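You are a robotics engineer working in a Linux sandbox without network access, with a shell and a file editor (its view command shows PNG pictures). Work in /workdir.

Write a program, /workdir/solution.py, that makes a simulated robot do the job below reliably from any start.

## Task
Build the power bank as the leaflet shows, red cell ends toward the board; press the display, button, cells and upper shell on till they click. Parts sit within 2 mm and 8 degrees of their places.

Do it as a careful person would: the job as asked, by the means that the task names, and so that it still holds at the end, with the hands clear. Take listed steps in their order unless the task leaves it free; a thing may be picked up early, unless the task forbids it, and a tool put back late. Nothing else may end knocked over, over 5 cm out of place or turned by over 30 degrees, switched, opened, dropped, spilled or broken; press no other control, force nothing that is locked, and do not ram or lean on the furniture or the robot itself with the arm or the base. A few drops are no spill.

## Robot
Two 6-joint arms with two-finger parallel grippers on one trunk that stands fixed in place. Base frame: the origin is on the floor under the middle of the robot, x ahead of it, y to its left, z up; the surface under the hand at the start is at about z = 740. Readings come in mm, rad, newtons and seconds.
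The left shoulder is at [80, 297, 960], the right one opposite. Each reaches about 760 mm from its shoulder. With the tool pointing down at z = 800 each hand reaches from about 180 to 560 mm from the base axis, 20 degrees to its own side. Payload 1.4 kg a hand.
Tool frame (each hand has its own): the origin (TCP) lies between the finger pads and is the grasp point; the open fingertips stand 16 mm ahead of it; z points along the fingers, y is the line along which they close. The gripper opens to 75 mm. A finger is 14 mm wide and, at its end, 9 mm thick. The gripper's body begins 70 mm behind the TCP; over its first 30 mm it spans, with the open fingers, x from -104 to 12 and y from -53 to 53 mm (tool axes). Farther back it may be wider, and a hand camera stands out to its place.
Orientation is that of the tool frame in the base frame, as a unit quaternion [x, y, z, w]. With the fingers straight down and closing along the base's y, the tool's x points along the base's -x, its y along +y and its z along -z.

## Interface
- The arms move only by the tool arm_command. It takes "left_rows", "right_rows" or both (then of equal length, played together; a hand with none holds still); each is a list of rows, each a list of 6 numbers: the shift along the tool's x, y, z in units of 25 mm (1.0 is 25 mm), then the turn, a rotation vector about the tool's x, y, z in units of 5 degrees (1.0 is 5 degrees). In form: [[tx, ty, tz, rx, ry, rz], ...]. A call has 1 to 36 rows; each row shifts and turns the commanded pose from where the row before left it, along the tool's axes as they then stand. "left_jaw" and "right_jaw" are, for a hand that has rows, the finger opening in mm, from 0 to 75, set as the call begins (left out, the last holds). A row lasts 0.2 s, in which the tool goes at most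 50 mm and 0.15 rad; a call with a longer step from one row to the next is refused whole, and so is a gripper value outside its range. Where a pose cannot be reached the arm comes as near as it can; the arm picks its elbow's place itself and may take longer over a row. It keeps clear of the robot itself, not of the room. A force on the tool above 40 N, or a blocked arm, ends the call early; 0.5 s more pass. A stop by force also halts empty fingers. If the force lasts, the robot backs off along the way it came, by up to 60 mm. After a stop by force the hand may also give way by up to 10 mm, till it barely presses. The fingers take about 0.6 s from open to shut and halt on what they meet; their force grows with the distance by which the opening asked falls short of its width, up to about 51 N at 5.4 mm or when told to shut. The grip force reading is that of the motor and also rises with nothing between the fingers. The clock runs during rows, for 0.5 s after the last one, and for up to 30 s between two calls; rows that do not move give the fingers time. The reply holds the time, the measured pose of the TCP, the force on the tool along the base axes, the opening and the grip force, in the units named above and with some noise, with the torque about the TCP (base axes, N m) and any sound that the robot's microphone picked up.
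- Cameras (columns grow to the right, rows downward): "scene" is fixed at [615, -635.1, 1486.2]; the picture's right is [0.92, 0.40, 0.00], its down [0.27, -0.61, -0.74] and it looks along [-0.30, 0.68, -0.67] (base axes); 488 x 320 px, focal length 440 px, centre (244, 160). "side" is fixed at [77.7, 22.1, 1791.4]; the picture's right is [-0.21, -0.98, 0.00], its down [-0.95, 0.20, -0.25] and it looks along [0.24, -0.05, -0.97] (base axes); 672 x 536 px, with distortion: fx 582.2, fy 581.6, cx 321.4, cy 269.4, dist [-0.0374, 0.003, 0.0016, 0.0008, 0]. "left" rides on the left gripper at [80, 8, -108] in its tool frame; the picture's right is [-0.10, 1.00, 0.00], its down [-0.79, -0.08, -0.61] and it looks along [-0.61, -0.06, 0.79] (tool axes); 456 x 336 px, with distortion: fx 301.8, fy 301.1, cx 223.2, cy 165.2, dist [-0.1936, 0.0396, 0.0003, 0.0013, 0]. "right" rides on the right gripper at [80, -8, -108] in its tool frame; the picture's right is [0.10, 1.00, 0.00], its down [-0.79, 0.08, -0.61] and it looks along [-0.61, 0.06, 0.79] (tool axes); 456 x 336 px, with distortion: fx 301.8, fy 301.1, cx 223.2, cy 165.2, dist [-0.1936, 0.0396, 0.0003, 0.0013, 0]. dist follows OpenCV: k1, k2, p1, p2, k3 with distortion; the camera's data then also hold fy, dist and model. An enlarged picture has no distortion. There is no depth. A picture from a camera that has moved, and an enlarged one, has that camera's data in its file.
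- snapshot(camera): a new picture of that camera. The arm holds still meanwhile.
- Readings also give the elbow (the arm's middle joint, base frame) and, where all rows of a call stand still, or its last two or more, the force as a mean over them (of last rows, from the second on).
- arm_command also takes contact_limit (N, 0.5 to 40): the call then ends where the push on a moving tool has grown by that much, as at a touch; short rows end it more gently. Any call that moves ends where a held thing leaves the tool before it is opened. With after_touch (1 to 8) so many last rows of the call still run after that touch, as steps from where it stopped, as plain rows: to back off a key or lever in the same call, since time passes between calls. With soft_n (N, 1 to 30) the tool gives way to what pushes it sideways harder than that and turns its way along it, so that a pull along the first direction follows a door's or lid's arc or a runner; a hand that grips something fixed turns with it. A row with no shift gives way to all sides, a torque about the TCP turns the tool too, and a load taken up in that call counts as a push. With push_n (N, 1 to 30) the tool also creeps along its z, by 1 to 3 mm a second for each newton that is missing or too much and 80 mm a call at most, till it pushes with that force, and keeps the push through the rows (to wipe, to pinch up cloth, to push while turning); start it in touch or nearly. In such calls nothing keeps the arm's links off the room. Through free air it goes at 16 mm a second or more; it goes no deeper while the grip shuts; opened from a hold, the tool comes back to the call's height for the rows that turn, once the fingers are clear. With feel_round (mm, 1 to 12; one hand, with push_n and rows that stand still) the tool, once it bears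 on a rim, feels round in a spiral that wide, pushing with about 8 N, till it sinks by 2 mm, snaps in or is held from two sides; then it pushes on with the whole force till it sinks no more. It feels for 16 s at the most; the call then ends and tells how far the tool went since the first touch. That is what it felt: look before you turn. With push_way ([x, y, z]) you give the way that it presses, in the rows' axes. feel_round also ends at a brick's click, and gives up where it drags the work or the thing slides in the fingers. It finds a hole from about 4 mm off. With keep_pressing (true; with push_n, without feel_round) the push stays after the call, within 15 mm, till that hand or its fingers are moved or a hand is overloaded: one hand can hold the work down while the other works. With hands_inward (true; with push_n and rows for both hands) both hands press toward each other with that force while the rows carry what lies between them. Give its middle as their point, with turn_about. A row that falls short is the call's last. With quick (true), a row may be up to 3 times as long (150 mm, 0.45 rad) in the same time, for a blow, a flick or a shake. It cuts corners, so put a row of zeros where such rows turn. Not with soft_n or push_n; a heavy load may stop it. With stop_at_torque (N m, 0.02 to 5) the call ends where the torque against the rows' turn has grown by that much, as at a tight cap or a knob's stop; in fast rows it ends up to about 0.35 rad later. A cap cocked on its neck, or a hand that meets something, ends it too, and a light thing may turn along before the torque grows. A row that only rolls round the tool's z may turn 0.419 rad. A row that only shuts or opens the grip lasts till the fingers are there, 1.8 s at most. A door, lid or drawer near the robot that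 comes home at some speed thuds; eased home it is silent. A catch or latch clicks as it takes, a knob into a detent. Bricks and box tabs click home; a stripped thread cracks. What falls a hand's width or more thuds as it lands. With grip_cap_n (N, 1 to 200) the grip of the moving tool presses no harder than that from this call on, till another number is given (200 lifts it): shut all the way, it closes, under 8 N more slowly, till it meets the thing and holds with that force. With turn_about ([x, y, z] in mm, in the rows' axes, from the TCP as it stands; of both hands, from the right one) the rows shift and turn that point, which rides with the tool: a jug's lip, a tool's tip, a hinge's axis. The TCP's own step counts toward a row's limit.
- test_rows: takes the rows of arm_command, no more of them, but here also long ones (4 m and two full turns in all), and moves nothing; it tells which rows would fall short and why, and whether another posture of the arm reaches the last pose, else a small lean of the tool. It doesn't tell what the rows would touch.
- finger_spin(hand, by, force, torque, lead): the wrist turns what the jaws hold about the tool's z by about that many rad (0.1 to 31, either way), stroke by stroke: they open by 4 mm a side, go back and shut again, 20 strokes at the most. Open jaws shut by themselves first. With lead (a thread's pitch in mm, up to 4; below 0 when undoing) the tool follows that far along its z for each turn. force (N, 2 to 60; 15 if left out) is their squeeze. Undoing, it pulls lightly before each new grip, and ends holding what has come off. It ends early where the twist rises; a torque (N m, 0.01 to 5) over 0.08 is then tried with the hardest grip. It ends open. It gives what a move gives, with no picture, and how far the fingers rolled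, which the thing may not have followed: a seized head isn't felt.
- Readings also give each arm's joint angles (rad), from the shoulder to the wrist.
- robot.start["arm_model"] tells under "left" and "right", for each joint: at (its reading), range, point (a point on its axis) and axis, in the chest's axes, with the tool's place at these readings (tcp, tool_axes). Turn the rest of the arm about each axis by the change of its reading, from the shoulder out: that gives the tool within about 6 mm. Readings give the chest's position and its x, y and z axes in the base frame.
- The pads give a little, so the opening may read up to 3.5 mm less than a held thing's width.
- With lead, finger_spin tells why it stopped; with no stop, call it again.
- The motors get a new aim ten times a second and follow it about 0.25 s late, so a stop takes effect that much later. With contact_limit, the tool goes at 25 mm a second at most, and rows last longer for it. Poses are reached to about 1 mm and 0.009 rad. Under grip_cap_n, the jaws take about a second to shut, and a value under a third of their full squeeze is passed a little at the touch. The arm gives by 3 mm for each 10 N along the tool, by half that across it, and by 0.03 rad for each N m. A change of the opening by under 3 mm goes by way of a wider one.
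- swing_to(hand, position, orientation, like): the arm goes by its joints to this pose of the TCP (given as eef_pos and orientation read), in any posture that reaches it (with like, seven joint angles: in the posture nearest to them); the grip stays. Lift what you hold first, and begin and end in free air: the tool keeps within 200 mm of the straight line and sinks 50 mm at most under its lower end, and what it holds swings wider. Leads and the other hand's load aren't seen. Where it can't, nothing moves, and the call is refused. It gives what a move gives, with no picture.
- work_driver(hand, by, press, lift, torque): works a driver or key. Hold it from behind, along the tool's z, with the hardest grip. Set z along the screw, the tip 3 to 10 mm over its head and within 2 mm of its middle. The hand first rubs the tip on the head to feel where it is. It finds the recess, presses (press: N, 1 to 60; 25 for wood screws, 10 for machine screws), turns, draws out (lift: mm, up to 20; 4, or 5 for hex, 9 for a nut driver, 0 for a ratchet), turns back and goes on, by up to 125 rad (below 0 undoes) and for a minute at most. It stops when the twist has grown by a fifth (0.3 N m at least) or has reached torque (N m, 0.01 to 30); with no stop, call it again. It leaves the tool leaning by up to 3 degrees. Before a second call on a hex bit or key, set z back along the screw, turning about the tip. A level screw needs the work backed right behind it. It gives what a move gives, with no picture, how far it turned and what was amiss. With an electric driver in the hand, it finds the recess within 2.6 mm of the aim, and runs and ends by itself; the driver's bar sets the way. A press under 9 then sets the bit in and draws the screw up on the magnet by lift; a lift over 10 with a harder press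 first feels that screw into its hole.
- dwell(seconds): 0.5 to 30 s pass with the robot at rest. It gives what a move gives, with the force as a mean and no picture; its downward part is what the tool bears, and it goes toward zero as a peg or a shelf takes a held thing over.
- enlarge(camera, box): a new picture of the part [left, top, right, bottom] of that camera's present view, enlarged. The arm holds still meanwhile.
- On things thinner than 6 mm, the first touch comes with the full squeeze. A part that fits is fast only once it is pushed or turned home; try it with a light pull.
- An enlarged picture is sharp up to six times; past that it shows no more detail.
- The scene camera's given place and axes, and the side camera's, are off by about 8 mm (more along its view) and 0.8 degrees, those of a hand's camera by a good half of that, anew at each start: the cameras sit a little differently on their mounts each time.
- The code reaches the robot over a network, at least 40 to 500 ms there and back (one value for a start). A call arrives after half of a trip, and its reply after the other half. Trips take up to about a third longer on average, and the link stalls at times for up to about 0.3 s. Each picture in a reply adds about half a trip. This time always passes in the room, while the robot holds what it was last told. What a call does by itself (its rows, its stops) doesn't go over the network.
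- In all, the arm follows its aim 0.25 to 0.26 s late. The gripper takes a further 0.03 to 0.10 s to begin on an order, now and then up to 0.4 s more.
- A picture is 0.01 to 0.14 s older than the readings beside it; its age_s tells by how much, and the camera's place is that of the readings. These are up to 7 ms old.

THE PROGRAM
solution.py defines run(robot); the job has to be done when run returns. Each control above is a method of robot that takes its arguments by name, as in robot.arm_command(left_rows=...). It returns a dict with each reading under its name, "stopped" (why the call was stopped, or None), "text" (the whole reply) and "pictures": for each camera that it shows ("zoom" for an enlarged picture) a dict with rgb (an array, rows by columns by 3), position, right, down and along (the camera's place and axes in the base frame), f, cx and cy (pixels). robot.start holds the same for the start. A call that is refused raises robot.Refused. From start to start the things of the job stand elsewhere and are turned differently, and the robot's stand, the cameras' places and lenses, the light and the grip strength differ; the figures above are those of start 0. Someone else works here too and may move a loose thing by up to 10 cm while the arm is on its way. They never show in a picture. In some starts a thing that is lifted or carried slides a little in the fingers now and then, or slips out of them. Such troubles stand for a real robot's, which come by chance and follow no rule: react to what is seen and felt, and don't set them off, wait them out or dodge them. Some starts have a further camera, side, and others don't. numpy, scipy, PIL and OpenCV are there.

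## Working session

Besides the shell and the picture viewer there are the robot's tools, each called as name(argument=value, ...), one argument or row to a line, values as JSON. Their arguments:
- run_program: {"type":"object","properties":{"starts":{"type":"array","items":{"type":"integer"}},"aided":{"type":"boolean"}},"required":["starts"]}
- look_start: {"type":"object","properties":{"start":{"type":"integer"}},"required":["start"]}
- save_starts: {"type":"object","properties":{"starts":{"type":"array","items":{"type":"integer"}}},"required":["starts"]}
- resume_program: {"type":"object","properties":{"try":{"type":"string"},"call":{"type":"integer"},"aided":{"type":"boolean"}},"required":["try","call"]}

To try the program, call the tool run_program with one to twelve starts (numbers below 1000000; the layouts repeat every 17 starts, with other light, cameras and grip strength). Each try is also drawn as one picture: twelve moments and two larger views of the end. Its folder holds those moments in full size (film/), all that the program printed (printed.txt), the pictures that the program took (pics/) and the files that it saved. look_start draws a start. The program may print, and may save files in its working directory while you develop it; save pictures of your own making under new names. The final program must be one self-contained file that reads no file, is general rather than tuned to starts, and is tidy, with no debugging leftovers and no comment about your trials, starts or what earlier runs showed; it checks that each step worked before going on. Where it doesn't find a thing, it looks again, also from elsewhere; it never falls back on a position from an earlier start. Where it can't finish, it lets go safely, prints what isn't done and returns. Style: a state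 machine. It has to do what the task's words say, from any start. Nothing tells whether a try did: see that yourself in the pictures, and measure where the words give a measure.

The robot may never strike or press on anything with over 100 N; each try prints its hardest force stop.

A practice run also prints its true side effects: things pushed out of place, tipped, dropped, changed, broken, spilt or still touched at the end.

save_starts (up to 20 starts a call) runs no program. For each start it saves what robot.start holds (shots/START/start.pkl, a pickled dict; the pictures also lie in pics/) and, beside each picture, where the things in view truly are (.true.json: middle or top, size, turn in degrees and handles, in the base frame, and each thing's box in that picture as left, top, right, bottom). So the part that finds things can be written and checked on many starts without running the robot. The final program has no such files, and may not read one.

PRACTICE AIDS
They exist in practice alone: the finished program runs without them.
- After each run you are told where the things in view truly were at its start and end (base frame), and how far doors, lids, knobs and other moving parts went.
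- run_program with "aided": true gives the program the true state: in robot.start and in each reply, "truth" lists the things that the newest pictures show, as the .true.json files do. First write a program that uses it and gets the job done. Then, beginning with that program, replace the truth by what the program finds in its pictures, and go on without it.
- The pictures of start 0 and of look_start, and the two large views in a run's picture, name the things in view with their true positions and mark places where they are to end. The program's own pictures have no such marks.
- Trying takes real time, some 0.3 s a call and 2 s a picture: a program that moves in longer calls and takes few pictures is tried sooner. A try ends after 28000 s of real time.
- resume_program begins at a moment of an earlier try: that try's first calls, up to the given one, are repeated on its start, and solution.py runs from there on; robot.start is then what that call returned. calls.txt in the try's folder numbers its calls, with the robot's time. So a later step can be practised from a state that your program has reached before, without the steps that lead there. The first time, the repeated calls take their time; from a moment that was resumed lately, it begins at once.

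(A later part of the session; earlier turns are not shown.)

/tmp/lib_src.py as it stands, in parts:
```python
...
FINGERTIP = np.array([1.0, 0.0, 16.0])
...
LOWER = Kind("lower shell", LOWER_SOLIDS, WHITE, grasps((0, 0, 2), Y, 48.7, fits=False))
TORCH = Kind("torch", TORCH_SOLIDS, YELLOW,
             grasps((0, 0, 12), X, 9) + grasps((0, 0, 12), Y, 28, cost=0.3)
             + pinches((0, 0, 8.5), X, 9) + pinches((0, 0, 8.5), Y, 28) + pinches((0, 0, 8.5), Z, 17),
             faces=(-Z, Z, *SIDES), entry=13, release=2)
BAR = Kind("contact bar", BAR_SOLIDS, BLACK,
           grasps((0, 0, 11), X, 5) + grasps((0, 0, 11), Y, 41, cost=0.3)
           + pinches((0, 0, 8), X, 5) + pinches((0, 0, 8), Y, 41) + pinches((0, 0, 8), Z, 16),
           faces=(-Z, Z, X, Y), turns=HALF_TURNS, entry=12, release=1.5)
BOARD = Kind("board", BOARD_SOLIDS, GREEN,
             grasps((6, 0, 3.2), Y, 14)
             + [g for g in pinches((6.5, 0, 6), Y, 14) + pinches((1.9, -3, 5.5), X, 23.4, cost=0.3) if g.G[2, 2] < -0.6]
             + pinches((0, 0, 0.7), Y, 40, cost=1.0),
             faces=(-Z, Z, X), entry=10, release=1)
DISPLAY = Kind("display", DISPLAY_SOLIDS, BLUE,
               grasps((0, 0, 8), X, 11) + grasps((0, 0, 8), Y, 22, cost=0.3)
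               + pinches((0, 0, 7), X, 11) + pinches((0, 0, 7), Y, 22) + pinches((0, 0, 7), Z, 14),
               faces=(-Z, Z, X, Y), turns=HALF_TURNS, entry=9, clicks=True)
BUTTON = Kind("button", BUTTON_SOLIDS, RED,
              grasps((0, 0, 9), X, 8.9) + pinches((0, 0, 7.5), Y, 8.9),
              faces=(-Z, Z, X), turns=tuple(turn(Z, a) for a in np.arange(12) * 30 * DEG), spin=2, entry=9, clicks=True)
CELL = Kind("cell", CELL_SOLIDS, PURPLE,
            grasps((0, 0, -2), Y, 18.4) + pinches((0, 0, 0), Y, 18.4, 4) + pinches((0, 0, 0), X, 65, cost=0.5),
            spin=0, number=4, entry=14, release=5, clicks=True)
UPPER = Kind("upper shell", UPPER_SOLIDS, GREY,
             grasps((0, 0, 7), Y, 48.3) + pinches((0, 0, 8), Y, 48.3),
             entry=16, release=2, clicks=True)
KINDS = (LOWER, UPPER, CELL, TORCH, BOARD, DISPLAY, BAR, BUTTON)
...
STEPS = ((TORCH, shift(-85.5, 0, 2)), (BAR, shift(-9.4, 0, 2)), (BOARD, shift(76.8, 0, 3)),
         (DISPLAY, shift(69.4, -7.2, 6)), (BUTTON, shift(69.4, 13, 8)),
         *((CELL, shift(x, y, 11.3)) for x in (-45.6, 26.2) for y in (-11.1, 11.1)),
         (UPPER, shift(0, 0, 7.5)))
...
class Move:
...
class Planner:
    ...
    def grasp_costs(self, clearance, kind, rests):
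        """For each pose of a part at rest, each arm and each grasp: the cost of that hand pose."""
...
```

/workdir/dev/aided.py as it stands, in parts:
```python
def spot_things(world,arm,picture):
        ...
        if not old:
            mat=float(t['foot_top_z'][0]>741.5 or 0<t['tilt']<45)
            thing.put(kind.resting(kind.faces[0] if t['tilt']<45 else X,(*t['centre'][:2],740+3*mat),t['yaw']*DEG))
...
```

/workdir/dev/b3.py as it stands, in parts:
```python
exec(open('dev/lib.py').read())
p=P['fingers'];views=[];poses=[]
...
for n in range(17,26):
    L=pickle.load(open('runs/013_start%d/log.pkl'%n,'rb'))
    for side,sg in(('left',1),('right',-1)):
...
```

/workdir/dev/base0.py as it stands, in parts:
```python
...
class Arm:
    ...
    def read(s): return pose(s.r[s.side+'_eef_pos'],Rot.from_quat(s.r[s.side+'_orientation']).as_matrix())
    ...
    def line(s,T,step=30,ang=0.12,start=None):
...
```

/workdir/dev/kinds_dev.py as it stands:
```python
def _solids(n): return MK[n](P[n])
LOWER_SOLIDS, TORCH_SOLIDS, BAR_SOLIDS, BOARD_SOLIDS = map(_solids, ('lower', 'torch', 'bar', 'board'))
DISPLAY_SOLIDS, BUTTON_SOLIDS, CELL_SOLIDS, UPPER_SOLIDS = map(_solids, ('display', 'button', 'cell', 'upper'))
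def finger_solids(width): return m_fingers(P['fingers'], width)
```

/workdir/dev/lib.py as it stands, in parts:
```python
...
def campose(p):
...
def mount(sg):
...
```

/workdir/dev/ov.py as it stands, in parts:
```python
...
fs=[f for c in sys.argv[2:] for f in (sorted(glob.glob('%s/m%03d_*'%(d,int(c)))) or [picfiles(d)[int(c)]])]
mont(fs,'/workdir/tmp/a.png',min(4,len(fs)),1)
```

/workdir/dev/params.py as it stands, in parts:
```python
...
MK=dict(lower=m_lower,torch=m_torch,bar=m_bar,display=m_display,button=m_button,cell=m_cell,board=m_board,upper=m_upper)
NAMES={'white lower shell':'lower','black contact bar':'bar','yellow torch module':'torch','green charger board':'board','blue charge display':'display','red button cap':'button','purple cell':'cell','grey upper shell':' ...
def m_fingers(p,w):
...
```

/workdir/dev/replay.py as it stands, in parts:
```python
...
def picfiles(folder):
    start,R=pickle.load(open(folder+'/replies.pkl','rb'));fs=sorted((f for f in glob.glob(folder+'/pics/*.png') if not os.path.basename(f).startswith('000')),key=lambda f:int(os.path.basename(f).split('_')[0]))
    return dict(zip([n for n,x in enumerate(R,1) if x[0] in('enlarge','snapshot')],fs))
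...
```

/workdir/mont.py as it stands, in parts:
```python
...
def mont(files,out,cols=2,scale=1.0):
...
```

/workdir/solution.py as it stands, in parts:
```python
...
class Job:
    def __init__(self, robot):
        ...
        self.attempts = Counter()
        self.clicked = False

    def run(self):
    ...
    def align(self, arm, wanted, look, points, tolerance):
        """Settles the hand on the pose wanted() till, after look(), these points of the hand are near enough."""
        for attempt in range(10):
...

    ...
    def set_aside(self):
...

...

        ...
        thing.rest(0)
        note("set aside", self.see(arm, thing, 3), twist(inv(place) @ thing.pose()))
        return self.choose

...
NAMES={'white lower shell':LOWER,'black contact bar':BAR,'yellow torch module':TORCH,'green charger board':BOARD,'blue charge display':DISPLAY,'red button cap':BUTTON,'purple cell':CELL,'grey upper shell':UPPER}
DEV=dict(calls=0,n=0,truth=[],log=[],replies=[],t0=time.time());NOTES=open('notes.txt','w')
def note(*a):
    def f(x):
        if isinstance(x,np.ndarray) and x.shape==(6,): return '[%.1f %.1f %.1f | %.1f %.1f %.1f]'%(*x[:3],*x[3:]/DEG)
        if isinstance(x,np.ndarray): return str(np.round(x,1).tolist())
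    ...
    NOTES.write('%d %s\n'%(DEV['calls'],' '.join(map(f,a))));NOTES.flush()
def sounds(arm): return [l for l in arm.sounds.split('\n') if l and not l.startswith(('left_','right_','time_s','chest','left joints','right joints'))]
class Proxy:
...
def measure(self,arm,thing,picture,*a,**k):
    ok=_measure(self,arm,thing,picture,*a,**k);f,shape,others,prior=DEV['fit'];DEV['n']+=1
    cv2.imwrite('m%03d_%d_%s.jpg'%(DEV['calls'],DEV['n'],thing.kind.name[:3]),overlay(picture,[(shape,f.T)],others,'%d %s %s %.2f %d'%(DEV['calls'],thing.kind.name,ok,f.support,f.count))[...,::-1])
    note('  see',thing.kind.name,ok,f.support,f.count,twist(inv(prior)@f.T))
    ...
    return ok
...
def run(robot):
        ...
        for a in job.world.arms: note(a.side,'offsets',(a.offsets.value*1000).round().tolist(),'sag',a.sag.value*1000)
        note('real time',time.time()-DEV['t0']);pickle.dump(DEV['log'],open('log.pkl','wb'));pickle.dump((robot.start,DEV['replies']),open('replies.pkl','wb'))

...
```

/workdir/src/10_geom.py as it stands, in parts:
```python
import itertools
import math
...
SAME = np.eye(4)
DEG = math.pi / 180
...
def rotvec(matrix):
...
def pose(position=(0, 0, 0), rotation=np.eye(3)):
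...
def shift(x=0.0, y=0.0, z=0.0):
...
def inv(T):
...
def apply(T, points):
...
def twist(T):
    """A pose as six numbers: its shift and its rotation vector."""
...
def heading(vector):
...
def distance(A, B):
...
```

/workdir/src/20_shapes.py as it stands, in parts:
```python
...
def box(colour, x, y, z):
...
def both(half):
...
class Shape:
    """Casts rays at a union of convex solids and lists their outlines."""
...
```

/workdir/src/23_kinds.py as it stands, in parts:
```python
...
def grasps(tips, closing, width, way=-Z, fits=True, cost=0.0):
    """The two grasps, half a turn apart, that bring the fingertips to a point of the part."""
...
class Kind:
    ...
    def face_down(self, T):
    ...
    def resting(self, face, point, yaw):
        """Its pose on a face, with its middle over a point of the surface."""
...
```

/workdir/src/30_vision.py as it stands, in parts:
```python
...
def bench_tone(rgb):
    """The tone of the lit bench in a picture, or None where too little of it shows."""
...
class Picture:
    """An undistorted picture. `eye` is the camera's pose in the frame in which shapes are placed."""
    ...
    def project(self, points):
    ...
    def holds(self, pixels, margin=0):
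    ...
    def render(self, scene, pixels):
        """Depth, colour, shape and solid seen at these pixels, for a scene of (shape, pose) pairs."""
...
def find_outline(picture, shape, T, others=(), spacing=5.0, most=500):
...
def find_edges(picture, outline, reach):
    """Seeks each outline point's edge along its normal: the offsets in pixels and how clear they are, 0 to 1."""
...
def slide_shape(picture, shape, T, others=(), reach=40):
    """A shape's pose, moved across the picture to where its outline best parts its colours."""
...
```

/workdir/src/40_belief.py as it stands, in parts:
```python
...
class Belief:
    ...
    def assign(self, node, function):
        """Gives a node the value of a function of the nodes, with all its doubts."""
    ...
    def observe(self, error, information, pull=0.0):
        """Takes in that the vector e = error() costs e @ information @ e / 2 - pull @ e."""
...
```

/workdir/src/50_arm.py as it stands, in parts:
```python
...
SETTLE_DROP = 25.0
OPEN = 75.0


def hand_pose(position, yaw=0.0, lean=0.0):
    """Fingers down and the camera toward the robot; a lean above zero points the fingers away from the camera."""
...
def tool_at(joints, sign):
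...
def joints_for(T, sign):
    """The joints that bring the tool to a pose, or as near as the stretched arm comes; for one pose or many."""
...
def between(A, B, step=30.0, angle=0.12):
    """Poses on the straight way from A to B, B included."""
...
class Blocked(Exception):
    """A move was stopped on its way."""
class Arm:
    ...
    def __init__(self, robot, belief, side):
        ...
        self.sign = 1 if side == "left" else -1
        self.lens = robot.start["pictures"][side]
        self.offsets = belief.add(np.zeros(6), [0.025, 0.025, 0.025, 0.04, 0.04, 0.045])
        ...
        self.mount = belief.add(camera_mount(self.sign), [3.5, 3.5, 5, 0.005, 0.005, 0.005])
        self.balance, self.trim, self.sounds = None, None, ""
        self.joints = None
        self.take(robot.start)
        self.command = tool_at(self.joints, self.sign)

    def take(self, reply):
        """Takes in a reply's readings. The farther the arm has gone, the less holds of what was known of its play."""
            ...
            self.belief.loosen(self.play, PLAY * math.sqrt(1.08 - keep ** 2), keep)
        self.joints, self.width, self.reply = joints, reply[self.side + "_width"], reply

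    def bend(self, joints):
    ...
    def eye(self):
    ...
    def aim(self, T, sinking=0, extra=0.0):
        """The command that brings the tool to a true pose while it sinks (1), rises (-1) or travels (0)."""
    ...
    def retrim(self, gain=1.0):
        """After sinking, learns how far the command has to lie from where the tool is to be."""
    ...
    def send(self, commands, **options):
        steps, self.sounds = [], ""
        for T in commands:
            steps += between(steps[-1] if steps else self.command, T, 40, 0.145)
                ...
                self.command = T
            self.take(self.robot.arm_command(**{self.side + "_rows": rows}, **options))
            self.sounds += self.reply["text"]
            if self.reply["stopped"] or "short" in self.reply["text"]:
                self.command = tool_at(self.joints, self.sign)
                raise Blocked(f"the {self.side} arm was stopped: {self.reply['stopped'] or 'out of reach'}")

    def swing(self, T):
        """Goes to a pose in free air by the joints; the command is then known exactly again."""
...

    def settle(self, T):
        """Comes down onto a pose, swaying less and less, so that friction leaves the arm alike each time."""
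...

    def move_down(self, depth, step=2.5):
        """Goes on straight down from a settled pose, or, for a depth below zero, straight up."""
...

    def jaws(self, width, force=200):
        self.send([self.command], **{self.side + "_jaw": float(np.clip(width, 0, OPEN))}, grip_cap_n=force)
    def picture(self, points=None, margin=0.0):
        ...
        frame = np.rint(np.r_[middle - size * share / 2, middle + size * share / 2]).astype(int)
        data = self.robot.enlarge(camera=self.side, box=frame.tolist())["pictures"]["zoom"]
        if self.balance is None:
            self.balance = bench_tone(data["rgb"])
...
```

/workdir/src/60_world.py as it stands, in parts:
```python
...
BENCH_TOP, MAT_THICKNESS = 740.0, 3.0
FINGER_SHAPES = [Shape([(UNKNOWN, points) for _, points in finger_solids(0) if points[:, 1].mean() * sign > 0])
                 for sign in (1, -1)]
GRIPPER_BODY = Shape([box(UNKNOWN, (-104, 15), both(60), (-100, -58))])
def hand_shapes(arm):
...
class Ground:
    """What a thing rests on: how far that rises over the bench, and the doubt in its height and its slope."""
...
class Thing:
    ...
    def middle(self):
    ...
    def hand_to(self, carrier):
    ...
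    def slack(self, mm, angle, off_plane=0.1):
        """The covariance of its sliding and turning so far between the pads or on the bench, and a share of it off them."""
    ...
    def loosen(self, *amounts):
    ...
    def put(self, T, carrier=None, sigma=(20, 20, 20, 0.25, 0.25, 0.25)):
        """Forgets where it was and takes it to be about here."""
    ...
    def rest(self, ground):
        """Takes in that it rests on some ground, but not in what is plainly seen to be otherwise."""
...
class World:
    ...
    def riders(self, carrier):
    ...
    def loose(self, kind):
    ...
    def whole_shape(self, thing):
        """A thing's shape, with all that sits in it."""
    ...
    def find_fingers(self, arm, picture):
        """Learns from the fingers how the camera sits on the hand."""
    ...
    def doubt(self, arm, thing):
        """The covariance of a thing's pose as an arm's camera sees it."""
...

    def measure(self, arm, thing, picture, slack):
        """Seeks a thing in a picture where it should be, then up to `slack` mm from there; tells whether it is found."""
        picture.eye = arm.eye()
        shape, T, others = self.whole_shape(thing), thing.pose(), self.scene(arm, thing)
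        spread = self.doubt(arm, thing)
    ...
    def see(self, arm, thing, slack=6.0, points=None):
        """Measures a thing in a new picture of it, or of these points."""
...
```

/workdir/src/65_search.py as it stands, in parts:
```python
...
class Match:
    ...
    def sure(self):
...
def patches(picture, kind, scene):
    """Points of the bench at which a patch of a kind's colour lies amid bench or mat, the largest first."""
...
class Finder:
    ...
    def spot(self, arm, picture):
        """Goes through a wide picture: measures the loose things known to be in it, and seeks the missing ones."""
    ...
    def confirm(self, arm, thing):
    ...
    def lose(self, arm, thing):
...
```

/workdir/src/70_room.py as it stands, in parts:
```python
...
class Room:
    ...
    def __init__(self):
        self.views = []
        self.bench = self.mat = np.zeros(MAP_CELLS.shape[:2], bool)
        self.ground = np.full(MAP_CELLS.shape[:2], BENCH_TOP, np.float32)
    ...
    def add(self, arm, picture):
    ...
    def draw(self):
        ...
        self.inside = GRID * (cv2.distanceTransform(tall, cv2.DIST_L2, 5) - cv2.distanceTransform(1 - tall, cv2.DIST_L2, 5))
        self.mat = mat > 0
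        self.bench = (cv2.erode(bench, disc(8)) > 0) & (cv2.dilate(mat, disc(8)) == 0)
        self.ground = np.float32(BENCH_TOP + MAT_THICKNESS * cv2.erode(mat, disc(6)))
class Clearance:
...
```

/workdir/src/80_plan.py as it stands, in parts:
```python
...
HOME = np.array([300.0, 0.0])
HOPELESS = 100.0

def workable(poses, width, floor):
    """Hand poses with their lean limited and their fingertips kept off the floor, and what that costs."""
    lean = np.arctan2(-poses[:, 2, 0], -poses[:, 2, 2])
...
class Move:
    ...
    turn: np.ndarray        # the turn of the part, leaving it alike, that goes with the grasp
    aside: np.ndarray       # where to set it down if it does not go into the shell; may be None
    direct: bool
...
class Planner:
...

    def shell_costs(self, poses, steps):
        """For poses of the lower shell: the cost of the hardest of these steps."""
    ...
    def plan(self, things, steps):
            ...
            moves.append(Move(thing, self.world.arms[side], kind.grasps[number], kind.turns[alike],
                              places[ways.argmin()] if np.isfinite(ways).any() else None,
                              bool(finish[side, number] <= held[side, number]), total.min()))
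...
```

```bash
cd /workdir; python3 - <<'E'
def sub(f,a,b,n=1):
    s=open(f).read();assert a in s,(f,a);open(f,'w').write(s.replace(a,b) if n==0 else s.replace(a,b,n))
f='src/50_arm.py'
sub(f,'''        self.balance, self.trim, self.sounds = None, None, ""
        self.joints = None
''','''        self.balance = self.trim = self.joints = None
        self.clicked = False
''')
sub(f,'''        self.joints, self.width, self.reply = joints, reply[self.side + "_width"], reply
''','''        self.joints, self.width, self.push = joints, reply[self.side + "_width"], reply[self.side + "_force"][2]
        self.listen(reply)

    def listen(self, reply):
        heard = " ".join(line for line in reply["text"].splitlines() if line.startswith("heard"))
        self.clicked |= "snap" in heard or "click" in heard
''')
sub(f,'''        steps, self.sounds = [], ""
''','''        steps = []
''')
sub(f,'''            self.take(self.robot.arm_command(**{self.side + "_rows": rows}, **options))
            self.sounds += self.reply["text"]
            if self.reply["stopped"] or "short" in self.reply["text"]:
                self.command = tool_at(self.joints, self.sign)
                raise Blocked(f"the {self.side} arm was stopped: {self.reply['stopped'] or 'out of reach'}")
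''','''            reply = self.robot.arm_command(**{self.side + "_rows": rows}, **options)
            self.take(reply)
            if reply["stopped"] or "out of reach" in reply["text"]:
                raise Blocked(f"the {self.side} arm was stopped: {reply['stopped'] or 'out of reach'}")
''')
sub(f,'''    def settle(self, T):''','''    def back_off(self):
        """After a stop, at which the robot has changed its command: rises clear and finds the command again."""
        self.command = tool_at(self.joints, self.sign)
        rise = np.clip(CLEAR_HEIGHT - self.pose()[2, 3], 0, 60)
        with contextlib.suppress(Blocked):
            self.send([shift(z=rise * share) @ self.command for share in (0.1, 0.3, 0.6, 1, 1)])
        self.swing(self.pose())

    def settle(self, T):''')
sub(f,'''    def jaws(self, width, force=200):''','''    def lower_to(self, height):
        """Goes down till the tool is at this height or something holds it back; gives the mm that are left."""
        top, sent = self.pose()[2, 3], 0.0
        while (left := self.pose()[2, 3] - height) > 0.8 and sent - (top - height - left) < 6:
            step = left - 2.5 if left > 6 else max(left, 1.5)
            self.move_down(step)
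            sent += step
        return left

    def press(self, force, lowest):
        """Pushes down till a click is heard, the force is reached or the tool has sunk too far; then eases off."""
        start, command = self.pose(), self.command
        for depth in np.arange(3, 3 * force, 3):
            if self.clicked or self.push > force or self.pose()[2, 3] < lowest:
                break
            self.send([shift(z=-depth) @ command] * 2)
        extra = joints_for(command, self.sign) - joints_for(self.aim(start, 1), self.sign)
        self.send(between(self.command, self.aim(self.pose(), 0, extra), 8))

    def jaws(self, width, force=200):''')
sub(f,'''        data = self.robot.enlarge(camera=self.side, box=frame.tolist())["pictures"]["zoom"]
''','''        reply = self.robot.enlarge(camera=self.side, box=frame.tolist())
        self.listen(reply)
        data = reply["pictures"]["zoom"]
''')
sub(f,'OPEN = 75.0\n','CLEAR_HEIGHT = 870.0\nOPEN = 75.0\n')
sub('src/10_geom.py','import itertools','import contextlib\nimport itertools')
f='src/60_world.py'
sub(f,'def measure(self, arm, thing, picture, slack):','def measure(self, arm, thing, picture, slack, veils=()):')
sub(f,'shape, T, others = self.whole_shape(thing), thing.pose(), self.scene(arm, thing)','shape, T, others = self.whole_shape(thing), thing.pose(), [*self.scene(arm, thing), *veils]')
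s=open(f).read().rstrip('\n')+'''

    def seat_error(self, arm, thing, seat):
        """How far from its seat a part shows, in mm across the line of sight; endless where it does not show there."""
        shape = thing.kind.shape
        veil = Shape([box(UNKNOWN, *zip(shape.low - 2, shape.high + 2))])
        thing.put(seat, self.shell, np.zeros(6))
        picture = arm.picture(thing.points(), 26)
        if not self.measure(arm, self.shell, picture, 6, [(veil, thing.pose())]):
            return math.inf
        T, others, scale = thing.pose(), self.scene(arm, thing), picture.scale(thing.middle())
        fits = [fit_shape(picture, shape, start, T, thing.slack(mm, 0.03 * mm, 1), others)
                for start, mm in ((T, 1.2), (slide_shape(picture, shape, T, others, 7 * scale), 4))]
        fit = fits[fits[1].support > fits[0].support + 0.1]
        thing.loosen(3, 0.1, 1)
        if fit.support < 0.45:
            return math.inf
        self.take_in(arm, thing, picture, fit)
        moved = picture.project(apply(fit.T, shape.points)) - picture.project(apply(T, shape.points))
        return float(np.linalg.norm(moved, axis=1).max() / scale)


'''
open(f,'w').write(s)
f='src/80_plan.py'
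sub(f,'''    def shell_costs(self''','''    def can_seat(self, arm, hand, width):
        """Whether an arm can take this pose over the shell."""
        loads = self.world.riders(arm)
        return self.clearance(self.world.shell, *loads).cost(arm, hand[None], width)[0] < AWKWARD + 12

    def shell_costs(self''')
sub(f,'HOPELESS = 100.0','AWKWARD, HOPELESS = 8.0, 100.0')
E
cat > src/90_job.py <<'E'
# ---------------------------------------------------------------------------
# The job, as a state machine: each state is a method that returns the next one
# ---------------------------------------------------------------------------

GRIP_FORCE = 20.0
HOVER = 7.0
SEAT_TOLERANCE = 1.5
PARK = (235, 290, 1020)
# Rounds of poses from which the left hand looks over the bench: position, yaw and lean. The right hand mirrors them.
SURVEYS = ((((260, 170, 1000), 0, -6), ((390, 170, 1000), 0, 0), ((465, 150, 1000), 0, 16)),
           (((290, 40, 970), -25, -8), ((270, 280, 970), 15, -8), ((410, 270, 980), 10, 6), ((430, 30, 980), -20, 8)),
           (((300, 150, 930), 30, 0), ((330, 300, 950), -20, 0), ((420, 140, 950), 25, 10), ((340, 0, 930), -45, 0)))
# Where a part does not go in, it is tried so many mm off along the tool's x and y.
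NUDGES = ((0, 0), (0, 0), (1, 0), (-1, 0), (0, 0.8), (0, -0.8), (2, 0), (-2, 0))


class Dropped(Exception):
    """The part has left the fingers."""


class Job:
    def __init__(self, robot):
        self.robot, self.world, self.room = robot, World(robot), Room()
        self.finder, self.planner = Finder(self.world), Planner(self.world, self.room)
        self.shell, self.seated = self.world.shell, self.world.seated
        self.busy = None        # the arm that is out over the bench
        self.move = None
        self.tries = Counter()
        self.trouble = None

    def run(self):
        state = self.start
        while state is not None:
            try:
                state = state()
            except (Blocked, Dropped, self.robot.Refused) as trouble:
                print(f"Interrupted: {trouble}")
                stops = self.count("stop")
                state = self.recover if stops < 12 else self.stop("the arms are stopped again and again") if stops < 15 else None

    # -- Helpers --------------------------------------------------------------

    def count(self, what):
        """Counts a try of something in the present step; gives the number of tries before it."""
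        self.tries[len(self.seated), what] += 1
        return self.tries[len(self.seated), what] - 1

    def stop(self, reason):
        self.trouble = reason
        return self.finish

    def holding(self):
        return self.move is not None and self.move.thing.carrier is self.move.arm

    def missing(self):
        """The kinds that the present step needs and of which none is known to be anywhere."""
        return [kind for kind in (LOWER, STEPS[len(self.seated)][0]) if not any(t.known for t in self.world.loose(kind))]

    def seat(self, height=0.0):
        return self.shell.pose() @ shift(z=height) @ STEPS[len(self.seated)][1]

    def hand_for(self, T):
        """The pose of the hand that holds its part at T."""
        return T @ inv(self.move.thing.node.value)

    def grip_pose(self, clear=None):
        """The hand's pose for the planned grasp, or over it with the fingertips so far clear of the part."""
        thing, grasp = self.move.thing, self.move.grasp
        heights = thing.points()[:, 2]
        T = workable((thing.pose() @ grasp.G)[None], grasp.width, heights.min())[0][0]
        return T if clear is None else shift(z=heights.max() + clear - apply(T, TIP_CORNERS)[:, 2].min()) @ T

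    def park(self):
        if self.busy is not None:
            self.travel(self.busy, hand_pose(np.multiply(PARK, (1, self.busy.sign, 1))))
        self.busy = None

    def travel(self, arm, goal, width=None):
        if self.busy is not arm:
            self.park()
        self.busy = arm
        path = [arm.aim(T) for T in self.planner.route(arm, goal)]
        arm.send(path + path[-1:], **({} if width is None else {arm.side + "_jaw": float(min(width, OPEN))}))

    def align(self, wanted, look, points, tolerance):
        """Settles the hand on the pose wanted() till, after look(), these points of the hand are near enough."""
        arm = self.move.arm
        for attempt in range(12):
            arm.settle(wanted())
            if not look():
                return False
            error = np.linalg.norm((apply(arm.pose(), points) - apply(wanted(), points))[:, :2], axis=1).max()
            note("align", attempt, error, twist(inv(wanted()) @ arm.pose()))
            arm.retrim(1.0 if error > 3 else max(1 / (1 + 0.7 * attempt), 0.35))
            if error < tolerance * (1 + attempt / 6):
                return True
        return False

    def see_load(self):
        """Feels and looks whether the part is still held as it was; tells whether it can go into the shell so."""
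        thing, arm, grasp = self.move.thing, self.move.arm, self.move.grasp
        if arm.width < grasp.width - 3.5:
            raise Dropped(f"the {thing.kind.name} slipped out")
        if not (self.world.see(arm, thing) or self.world.see(arm, thing, 16)):
            return False
        slid = apply(inv(thing.node.value), FINGERTIP) - apply(grasp.G, FINGERTIP)
        note("in hand", slid, rotvec(thing.node.value @ grasp.G) / DEG)
        return slid[2] > -2.5 and np.abs(slid).max() < 5 and np.linalg.norm(rotvec(thing.node.value @ grasp.G)) < 0.3

    def see_seat(self):
        around = apply(self.seat(), box(0, both(32), both(32), (0, 10))[1])
        return self.world.see(self.move.arm, self.shell, 4, None if self.move.thing.kind is UPPER else around)

    def let_go(self, play):
        thing, arm = self.move.thing, self.move.arm
        arm.jaws(arm.width + 1 + 2 * play)
        thing.hand_to(None)
        thing.loosen(2, 0.1, 1)
        self.rise()

    def rise(self):
        """Lifts the empty fingers straight out, then opens them to clear the view."""
        arm = self.move.arm
        arm.move_down(-24, 4)
        arm.jaws(OPEN)

    def shun(self):
        """Makes the next plan prefer another grasp or hand."""
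        self.planner.grudges[self.move.thing, self.move.arm, self.move.grasp] += 1.5
        return self.choose

    # -- States ---------------------------------------------------------------

    def start(self):
        for arm in self.world.arms:
            self.busy = arm
            arm.swing(hand_pose(np.multiply(PARK, (1, arm.sign, 1))))
        self.busy = None
        return self.survey

    def survey(self):
        """Looks over the whole bench; later, only till what is missing has been found."""
        first = not self.room.drawn
        number = 0 if first else self.count("survey")
        if number > 2 * len(SURVEYS):
            return self.stop(f"the {self.missing()[0].name} was not found")
        for arm in sorted(self.world.arms, key=lambda arm: arm is not self.busy):
            for position, yaw, lean in SURVEYS[number % len(SURVEYS)]:
                view = hand_pose(np.multiply(position, (1, arm.sign, 1)), yaw * arm.sign * DEG, lean * DEG)
                if first or self.missing() and self.planner.clearance().cost(arm, view[None], OPEN)[0] < HOPELESS / 2:
                    self.travel(arm, view, None if self.world.riders(arm) else OPEN)
                    picture = arm.picture()
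                    if not arm.knows_fingers and not self.world.riders(arm):
                        self.world.find_fingers(arm, picture)
                        tips = apply(arm.pose(), box(0, (0, 6), both(42), (-14, 16))[1])
                        arm.knows_fingers = self.world.find_fingers(arm, arm.picture(tips, 3))
                    self.room.add(arm, picture)
                    self.finder.spot(arm, picture)
        self.room.draw()
        return self.choose

    def choose(self):
        steps = STEPS[len(self.seated):]
        if not steps:
            return self.finish
        if self.missing() or not self.room.drawn:
            return self.survey
        if self.holding():
            return self.carry
        kind = steps[0][0]
        if self.count("plan") > 20:
            return self.stop(f"the {kind.name} did not go in")
        if self.planner.shell_costs(self.shell.pose()[None], steps)[0] > AWKWARD and self.count("shift") < 5:
            kind = LOWER
        things = [thing for thing in self.world.loose(kind) if thing.known]
        inside = [thing for thing in things if (np.abs(apply(inv(self.shell.pose()), thing.middle())) < (98, 30, 60)).all()]
        self.move = self.planner.plan(inside or things, steps)
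        note("MOVE", kind.name, self.move.arm.side, kind.grasps.index(self.move.grasp), self.move.direct, self.move.cost)
        if self.move.cost > HOPELESS:
            return self.stop(f"the {kind.name} is out of reach")
        thing = self.move.thing
        self.world.belief.assign(thing.node, lambda: thing.node.value @ self.move.turn)
        return self.approach

    def approach(self):
        thing, arm, planned = self.move.thing, self.move.arm, self.grip_pose()
        self.travel(arm, self.grip_pose(40), self.move.grasp.width + 36)
        if not self.finder.confirm(arm, thing):
            return self.shun if self.count("doubt") else self.choose
        return self.grip if distance(planned, self.grip_pose()) < 10 else self.choose

    def grip(self):
        thing, arm, grasp = self.move.thing, self.move.arm, self.move.grasp
        if not self.align(lambda: self.grip_pose(HOVER), lambda: self.world.see(arm, thing), [FINGERTIP], 1.2):
            return self.shun
        arm.jaws(grasp.width + 9)
        left = arm.lower_to(self.grip_pose()[2, 3])
        note("at grip", twist(inv(self.grip_pose()) @ arm.pose()))
        if left < 3:
            arm.jaws(0, GRIP_FORCE)
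        note("width", arm.width)
        if abs(arm.width + 1 - grasp.width) > 2.5:
            arm.jaws(max(grasp.width, arm.width) + 9)
            thing.loosen(3, 0.15, 0.5)
            self.rise()
            return self.shun
        thing.hand_to(arm)
        across = np.abs(grasp.G[:3, 1])
        self.world.belief.loosen(thing.node, np.r_[0.4 + 3 * across, 0.15 - 0.13 * across])

        def off_centre():
            D = thing.node.value @ grasp.G
            return np.array([apply(D, FINGERTIP)[1], D[1, 0], D[1, 2]])

        self.world.belief.observe(off_centre, np.diag(np.array([0.15, 0.008, 0.015]) ** -2))
        arm.move_down(-30, 5)
        return self.carry

    def carry(self):
        """Brings the part over its seat, if it can go in as it is held."""
        thing, arm = self.move.thing, self.move.arm
        if not (self.see_load() and self.move.direct and self.count("carry") < 12
                and self.planner.can_seat(arm, self.hand_for(self.seat()), self.move.grasp.width)):
            return self.set_aside
        self.travel(arm, self.hand_for(self.seat(thing.kind.entry + 35)) @ shift(y=40 * (thing.kind is UPPER)))
        if not self.world.see(arm, self.shell, 10):
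            self.finder.lose(arm, self.shell)
            return self.choose
        return self.insert

    def set_aside(self):
        """Sets the part down on bare bench, to take it anew."""
        thing, arm, place = self.move.thing, self.move.arm, self.move.aside
        if place is None:
            place = thing.kind.resting(thing.kind.face_down(thing.pose()), (*self.move.origin[:2], BENCH_TOP), 0)

        def down(height=0.0):
            T = workable(self.hand_for(place)[None], self.move.grasp.width, BENCH_TOP)[0][0]
            points = np.vstack([apply(thing.node.value, thing.kind.shape.points), TIP_CORNERS])
            return shift(z=BENCH_TOP + height - apply(T, points)[:, 2].min()) @ T

        self.travel(arm, down(40))
        self.see_load()
        arm.settle(down(14))
        arm.retrim()
        arm.lower_to(down(-1)[2, 3])
        self.let_go(6)
        if self.trouble:
            return self.finish
        thing.rest(Ground())
        if self.finder.confirm(arm, thing):
            note("set aside", twist(inv(place) @ thing.pose()))
        return self.choose

    def insert(self):
        thing, arm, kind = self.move.thing, self.move.arm, self.move.thing.kind
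        nudge = shift(*NUDGES[self.tries[len(self.seated), "miss"] % len(NUDGES)])
        corners = apply(thing.node.value, kind.shape.corners)

        def over(aside=0.0):
            return self.hand_for(self.seat(kind.entry + HOVER)) @ nudge @ shift(y=aside)

        def look():
            return self.see_load() and self.see_seat()

        if kind is UPPER:
            # It hides the lower shell, so the hand lines up beside it and goes the rest of the way by its readings.
            aligned = self.align(lambda: over(32), look, corners, 2.5) and self.align(over, self.see_load, corners, 0.8)
        else:
            aligned = self.align(over, look, corners, 0.55)
        if not aligned:
            return self.carry
        arm.clicked = False
        left = arm.lower_to(self.hand_for(self.seat(kind.release))[2, 3])
        note("down", left, twist(inv(self.seat()) @ thing.pose()), arm.push, arm.clicked)
        if kind.click and not kind.release:
            arm.press(min(kind.click, 15), self.hand_for(self.seat(-3))[2, 3])
            note("pressed", twist(inv(self.seat()) @ thing.pose()), arm.clicked)
        if not arm.clicked and apply(inv(self.seat(kind.release)), thing.pose()[:3, 3])[2] > 2.5:
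            arm.move_down(-kind.entry - HOVER, 4)
            return self.set_aside if self.count("miss") % 5 == 4 else self.insert
        self.let_go(kind.play)
        return self.inspect

    def inspect(self):
        thing, arm, kind = self.move.thing, self.move.arm, self.move.thing.kind
        seat = STEPS[len(self.seated)][1]
        error = self.world.seat_error(arm, thing, seat) if kind is not UPPER else 0.0
        note("INSPECT", kind.name, error, twist(inv(seat) @ thing.node.value), arm.clicked)
        if arm.clicked if kind.click else error < SEAT_TOLERANCE:
            thing.put(seat, self.shell, np.zeros(6))
            self.seated[len(self.seated)] = thing
            return self.choose
        if error < 6 and self.count("press") % 3 < 2:
            return self.press
        thing.hand_to(None)
        if error == math.inf:
            self.finder.lose(arm, thing)
        return self.choose

    def press(self):
        """Presses on the part with the fingertips."""
        thing, arm, kind = self.move.thing, self.move.arm, self.move.thing.kind
        top = np.array([*apply(self.move.grasp.G, FINGERTIP)[:2], kind.shape.high[2]])
        T = self.seat() @ pose(top, self.move.grasp.G[:3, :3]) @ shift(*-FINGERTIP)
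        proud = max(apply(thing.pose(), top)[2] - apply(self.seat(), top)[2], 0)
        arm.jaws(6 if kind in (CELL, UPPER) else 1)
        self.align(lambda: shift(z=proud + HOVER) @ T, lambda: True, [FINGERTIP], 1.0)
        arm.lower_to(T[2, 3] + 1)
        arm.press(kind.click or 7, T[2, 3] - 4)
        note("fingertips", twist(inv(T) @ arm.pose()), arm.clicked)
        self.rise()
        return self.inspect

    def recover(self):
        arm = self.busy
        if arm is not None:
            dropped = self.holding() and self.move.arm is arm and arm.width < self.move.grasp.width - 3.5
            if dropped:
                self.move.thing.hand_to(None)
            arm.back_off()
            if dropped:
                arm.jaws(OPEN)
                self.finder.lose(arm, self.move.thing)
            elif self.move is not None:
                self.move.direct = False
                self.shun()
        return self.finish if self.trouble else self.choose

    def finish(self):
        if self.holding():
            return self.set_aside
        self.park()
        if self.trouble:
            left = ", ".join(kind.name for kind, _ in STEPS[len(self.seated):])
            print(f"Not done, as {self.trouble}. Still to be fitted: {left}.")
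        else:
            print("The power bank is built.")


def run(robot):
    Job(robot).run()
E
python3 - <<'E'
def sub(f,a,b,n=1):
    s=open(f).read();assert a in s,(f,a);open(f,'w').write(s.replace(a,b) if n==0 else s.replace(a,b,n))
sub('/workdir/src/50_arm.py','self.clicked = False\n','self.clicked = self.knows_fingers = False\n')
sub('/workdir/src/70_room.py','        self.views = []\n','        self.views, self.drawn = [], False\n')
sub('/workdir/src/70_room.py','        self.mat = mat > 0\n','        self.drawn = True\n')
sub('/workdir/src/70_room.py','self.bench = self.mat = ','self.bench = ')
sub('/workdir/src/90_job.py','''        if place is None:
            place = thing.kind.resting(thing.kind.face_down(thing.pose()), (*self.move.origin[:2], BENCH_TOP), 0)
''','')
sub('/workdir/src/80_plan.py','places[ways.argmin()] if np.isfinite(ways).any() else None,','places[ways.argmin()] if np.isfinite(ways).any() else thing.pose() @ kind.turns[alike],')
sub('/workdir/src/80_plan.py','; may be None','')
E
cat > dev/hooks.py <<'E'
# ---- development hooks ----
import pickle, time, os, traceback
NAMES={'white lower shell':LOWER,'black contact bar':BAR,'yellow torch module':TORCH,'green charger board':BOARD,'blue charge display':DISPLAY,'red button cap':BUTTON,'purple cell':CELL,'grey upper shell':UPPER}
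DEV=dict(calls=0,n=0,truth=[],log=[],replies=[],t0=time.time());NOTES=open('notes.txt','w')
def note(*a):
    def f(x):
        if isinstance(x,np.ndarray) and x.shape==(6,): return '[%.1f %.1f %.1f | %.1f %.1f %.1f]'%(*x[:3],*x[3:]/DEG)
        if isinstance(x,np.ndarray): return str(np.round(x,1).tolist())
        return '%.2f'%x if isinstance(x,float) else str(x)
    NOTES.write('%d %s\n'%(DEV['calls'],' '.join(map(f,a))));NOTES.flush()
class Proxy:
    def __init__(s,robot): s.robot=robot;s.start=robot.start;s.Refused=robot.Refused;DEV['truth']=robot.start.get('truth',[])
    def __getattr__(s,name):
        def call(**k):
            try: r=getattr(s.robot,name)(**k)
            except s.Refused as e:
                DEV['calls']+=1;DEV['replies'].append(('refused',k,str(e)));note('REFUSED',name,str(e)[:200]);raise
            DEV['calls']+=1
            DEV['replies'].append((name,k,dict(r,pictures={c:{a:b for a,b in p.items() if a!='rgb'} for c,p in r.get('pictures',{}).items()})))
            if r.get('truth'):DEV['truth']=r['truth']
            extra=[l for l in r['text'].split('\n') if l and not l.startswith(('left_','right_','time_s','chest','left joints','right joints','truth'))]
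            if extra and name!='enlarge' or any('heard' in l for l in extra):note('REPLY',r.get('stopped'),[l[:150] for l in extra])
            return r
        return call
def overlay(pic,items,others=(),text=''):
    im=np.clip(pic.rgb,0,255).astype('u1')
    for shape,T in items:
        o=find_outline(pic,shape,T,others)
        if not len(o.points): continue
        off,cl=find_edges(pic,o,3)
        for p,a,c in zip(o.pixels,off,cl):
            cv2.circle(im,tuple(int(round(v*16)) for v in p),12,(0,255,0) if abs(a)<1.3 and c>.15 else (255,0,255),-1,cv2.LINE_AA,4)
    cv2.putText(im,text,(4,14),0,0.5,(255,255,0),1)
    return im
def save_overlay(picture,shape,T,others,name,text):
    DEV['n']+=1;cv2.imwrite('m%03d_%d_%s.jpg'%(DEV['calls'],DEV['n'],name[:3]),overlay(picture,[(shape,T)],others,'%d %s %s'%(DEV['calls'],name,text))[...,::-1])
def record(world,arm,thing,picture,fit,ok,what):
    DEV['log'].append(dict(call=DEV['calls'],what=what,kind=thing.kind.name,ok=ok,support=fit.support,side=arm.side,balance=arm.balance,f=picture.f,centre=picture.centre,eye=picture.eye,T=fit.T,width=arm.width,hand=arm.pose(),me=world.things.index(thing),
        seated=[world.things.index(t) for t in world.seated.values()],
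        things=[(t.kind.name,t.pose(),'arm' if isinstance(t.carrier,Arm) else 'shell' if t.carrier else None) if t.known else None for t in world.things]))
_fit=fit_shape
def fit_shape(picture,shape,T,prior,spread,others=(),*a,**k):
    f=_fit(picture,shape,T,prior,spread,others,*a,**k);DEV['fit']=(f,shape,others,prior);DEV['fits']=DEV.get('fits',[])[-3:]+[f];return f
_take=World.take_in
def take_in(self,arm,thing,picture,fit):
    f,shape,others,prior=DEV['fit']
    save_overlay(picture,shape,fit.T,others,thing.kind.name,'%.2f %d'%(fit.support,fit.count));record(self,arm,thing,picture,fit,True,'take')
    note('  see',thing.kind.name,fit.support,fit.count,twist(inv(prior)@fit.T))
    _take(self,arm,thing,picture,fit)
World.take_in=take_in
_measure=World.measure
def measure(self,arm,thing,picture,*a,**k):
    ok=_measure(self,arm,thing,picture,*a,**k)
    if not ok:
        f,shape,others,prior=DEV['fit'];f=max(DEV['fits'][-2:],key=lambda f:f.support)
        save_overlay(picture,shape,f.T,others,thing.kind.name,'FAIL %.2f %d'%(f.support,f.count));record(self,arm,thing,picture,f,False,'measure')
        note('UNSEEN',thing.kind.name,f.support,f.count,twist(inv(prior)@f.T))
    return ok
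World.measure=measure
_rec=recognise
def recognise(picture,kind,shape,point,others):
    m=_rec(picture,kind,shape,point,others)
    note('  rec',kind.name,m.sure(),float(m.likeness),m.fit.support,m.fit.count,float(m.in_view),apply(m.fit.T,shape.middle),kind.face_down(m.fit.T))
    if not m.sure() and m.likeness>-1: save_overlay(picture,shape,m.fit.T,others,kind.name,'NO %.2f %.2f'%(m.likeness,m.fit.support))
    return m
_choose=Job.choose
def choose(self):
    if not self.tries:
        for t in self.world.things: note('THING',t.kind.name,*((t.middle(),heading(t.pose()[:3,0])/DEG,t.kind.face_down(t.pose())) if t.known else ['MISSING']))
        if DEV.get('survey_only'): return None
    return _choose(self)
Job.choose=choose
def run(robot):
    job=Job(Proxy(robot));DEV['job']=job
    try: job.run()
    except Exception: note(traceback.format_exc());print('CRASH',traceback.format_exc()[-300:])
    finally:
        for a in job.world.arms: note(a.side,'offsets',(a.offsets.value*1000).round().tolist(),'sag',a.sag.value*1000)
        note('real time',time.time()-DEV['t0']);pickle.dump(DEV['log'],open('log.pkl','wb'));pickle.dump((robot.start,DEV['replies']),open('replies.pkl','wb'))
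E
echo "DEV['survey_only']=True" > dev/survey_only.py
cat > dev/t1.py <<'E'
# offline test of patches+recognise on the 013 survey pictures
exec(open('dev/lib.py').read())
import sys
ims=[]
for n in map(int,sys.argv[1:]):
    L=pickle.load(open('runs/013_start%d/log.pkl'%n,'rb'))
    for side,sg in(('left',1),('right',-1)):
        E=[e for e in L if e[0]=='pic' and e[1]==side];bal=bench_tone(E[0][3]['rgb'])
        for e in E:
            if e[2]!='full':continue
            pic=Picture(e[3],bal,campose(e[3]));hand=pic.eye@inv(mount(sg))
            scene=[(GRIPPER_BODY,hand)]+[(s,hand@shift(y=k*37.5)) for s,k in zip(FINGER_SHAPES,(1,-1))]
            items=[];im=np.asarray(e[3]['rgb']).copy()
            for kind in KINDS:
                t=time.time();ps=patches(pic,kind,scene+items)
                for p in ps[:8]:
                    m=recognise(pic,kind,kind.shape,p,scene+items)
                    u=tuple(int(v) for v in pic.project(p+8*Z))
                    if m.sure(): items.append((kind.shape,m.fit.T))
                    cv2.putText(im,'%s%d'%(kind.name[:3],m.likeness*10),u,0,.4,(0,0,255) if m.sure() else (255,0,255),1)
            ims.append(im)
mont(ims,'tmp/a.png',4,0.9)
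E
rm -f tmp/*; time python3 dev/t1.py 17 18 19
```

```text
real	1m39.026s
user	1m42.421s
sys	0m0.686s
```

View /workdir/tmp/a.png

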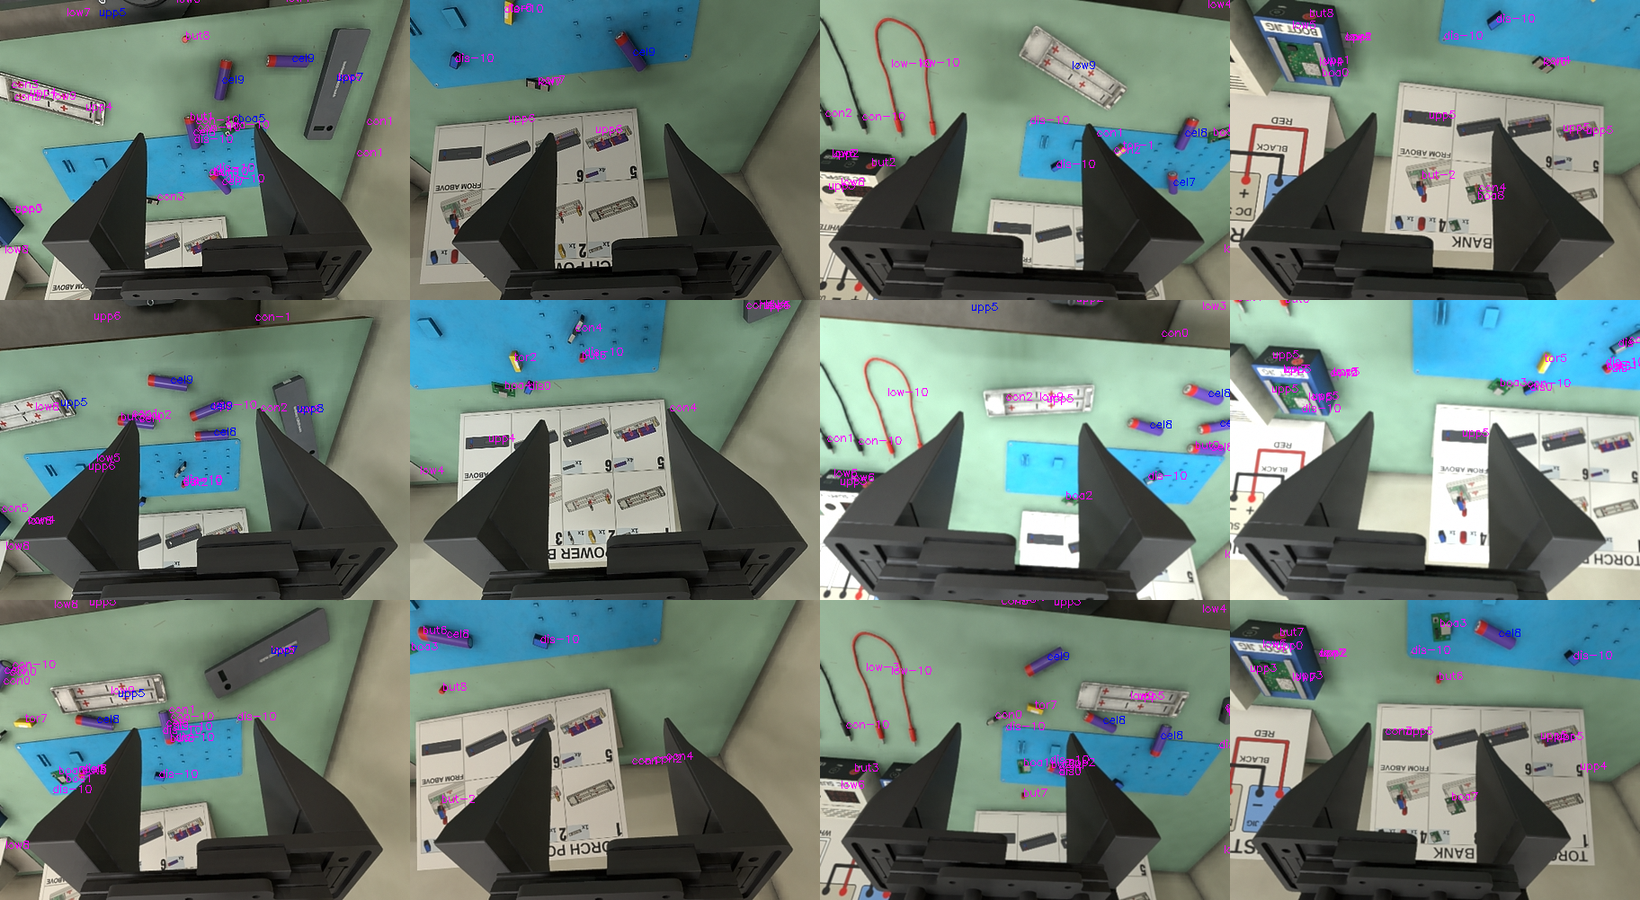

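```bash
cd /workdir
cat > dev/gather.py <<'E'
def from_truth(world,thing,t):
    kind=thing.kind;mat=float(t['foot_top_z'][0]>741.5 or 0<t['tilt']<45 and kind is not CELL)
    thing.put(kind.resting(kind.faces[0] if t['tilt']<45 or kind is CELL else X,(*t['centre'][:2],740+3*mat),t['yaw']*DEG),None,[2,2,2,.2,.2,.2] if t['tilt']>1 else [2,2,2,.02,.02,.02]);thing.rest(Ground(3,1.3,.1) if mat else Ground())
def spot(self,arm,picture):
    world=self.world
    for kind in KINDS:
      for t in list(DEV['truth0']):
        if NAMES.get(t['name']) is not kind: continue
        same=[x for x in world.things if x.kind is kind]
        old=[x for x in same if x.known and np.linalg.norm(x.middle()-t['centre'])<20]
        picture.eye=arm.eye()
        if not picture.holds(picture.project(np.array(t['centre'])),10) or picture.render(hand_shapes(arm),picture.project(np.array([t['centre']])))[2][0]>=0: continue
        thing=(old+[x for x in same if not x.known]+same)[0]
        if not old: from_truth(world,thing,t)
        world.measure(arm,thing,arm.picture([thing.middle()],1.2*kind.shape.reach+12+2*math.sqrt(world.doubt(arm,thing).diagonal()[:3].max())),4)
Finder.spot=spot
_add=Room.add
def add(self,arm,picture):
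    DEV['truth0']=DEV['truth'];_add(self,arm,picture)
    DEV['log'].append(dict(call=DEV['calls'],what='wide',side=arm.side,balance=arm.balance,joints=arm.joints,eye=picture.eye,hand=arm.pose(),width=arm.width,truth=DEV['truth']))
Room.add=add
def choose(self):
    moves=[]
    for thing in self.world.things:
        note('THING',thing.kind.name,thing.known)
        if not thing.known: continue
        c=self.planner.grasp_costs(self.planner.clearance(thing),thing.kind,thing.pose()[None])[0];side,k=np.unravel_index(c.argmin(),c.shape)
        if c.min()<40: moves.append(Move(thing,self.world.arms[side],thing.kind.grasps[k],SAME,None,False,c.min()))
    for m in sorted(moves,key=lambda m:m.arm.side=='left'):
        self.move=m;self.travel(m.arm,self.grip_pose(40),m.grasp.width+36)
        self.world.measure(m.arm,m.thing,m.arm.picture(m.thing.points(),14),10)
        m.arm.settle(self.grip_pose(12));self.world.see(m.arm,m.thing);m.arm.retrim()
    self.park()
Job.choose=choose
E
python3 dev/build.py dev/hooks.py dev/gather.py
```

```text
(no output)
```

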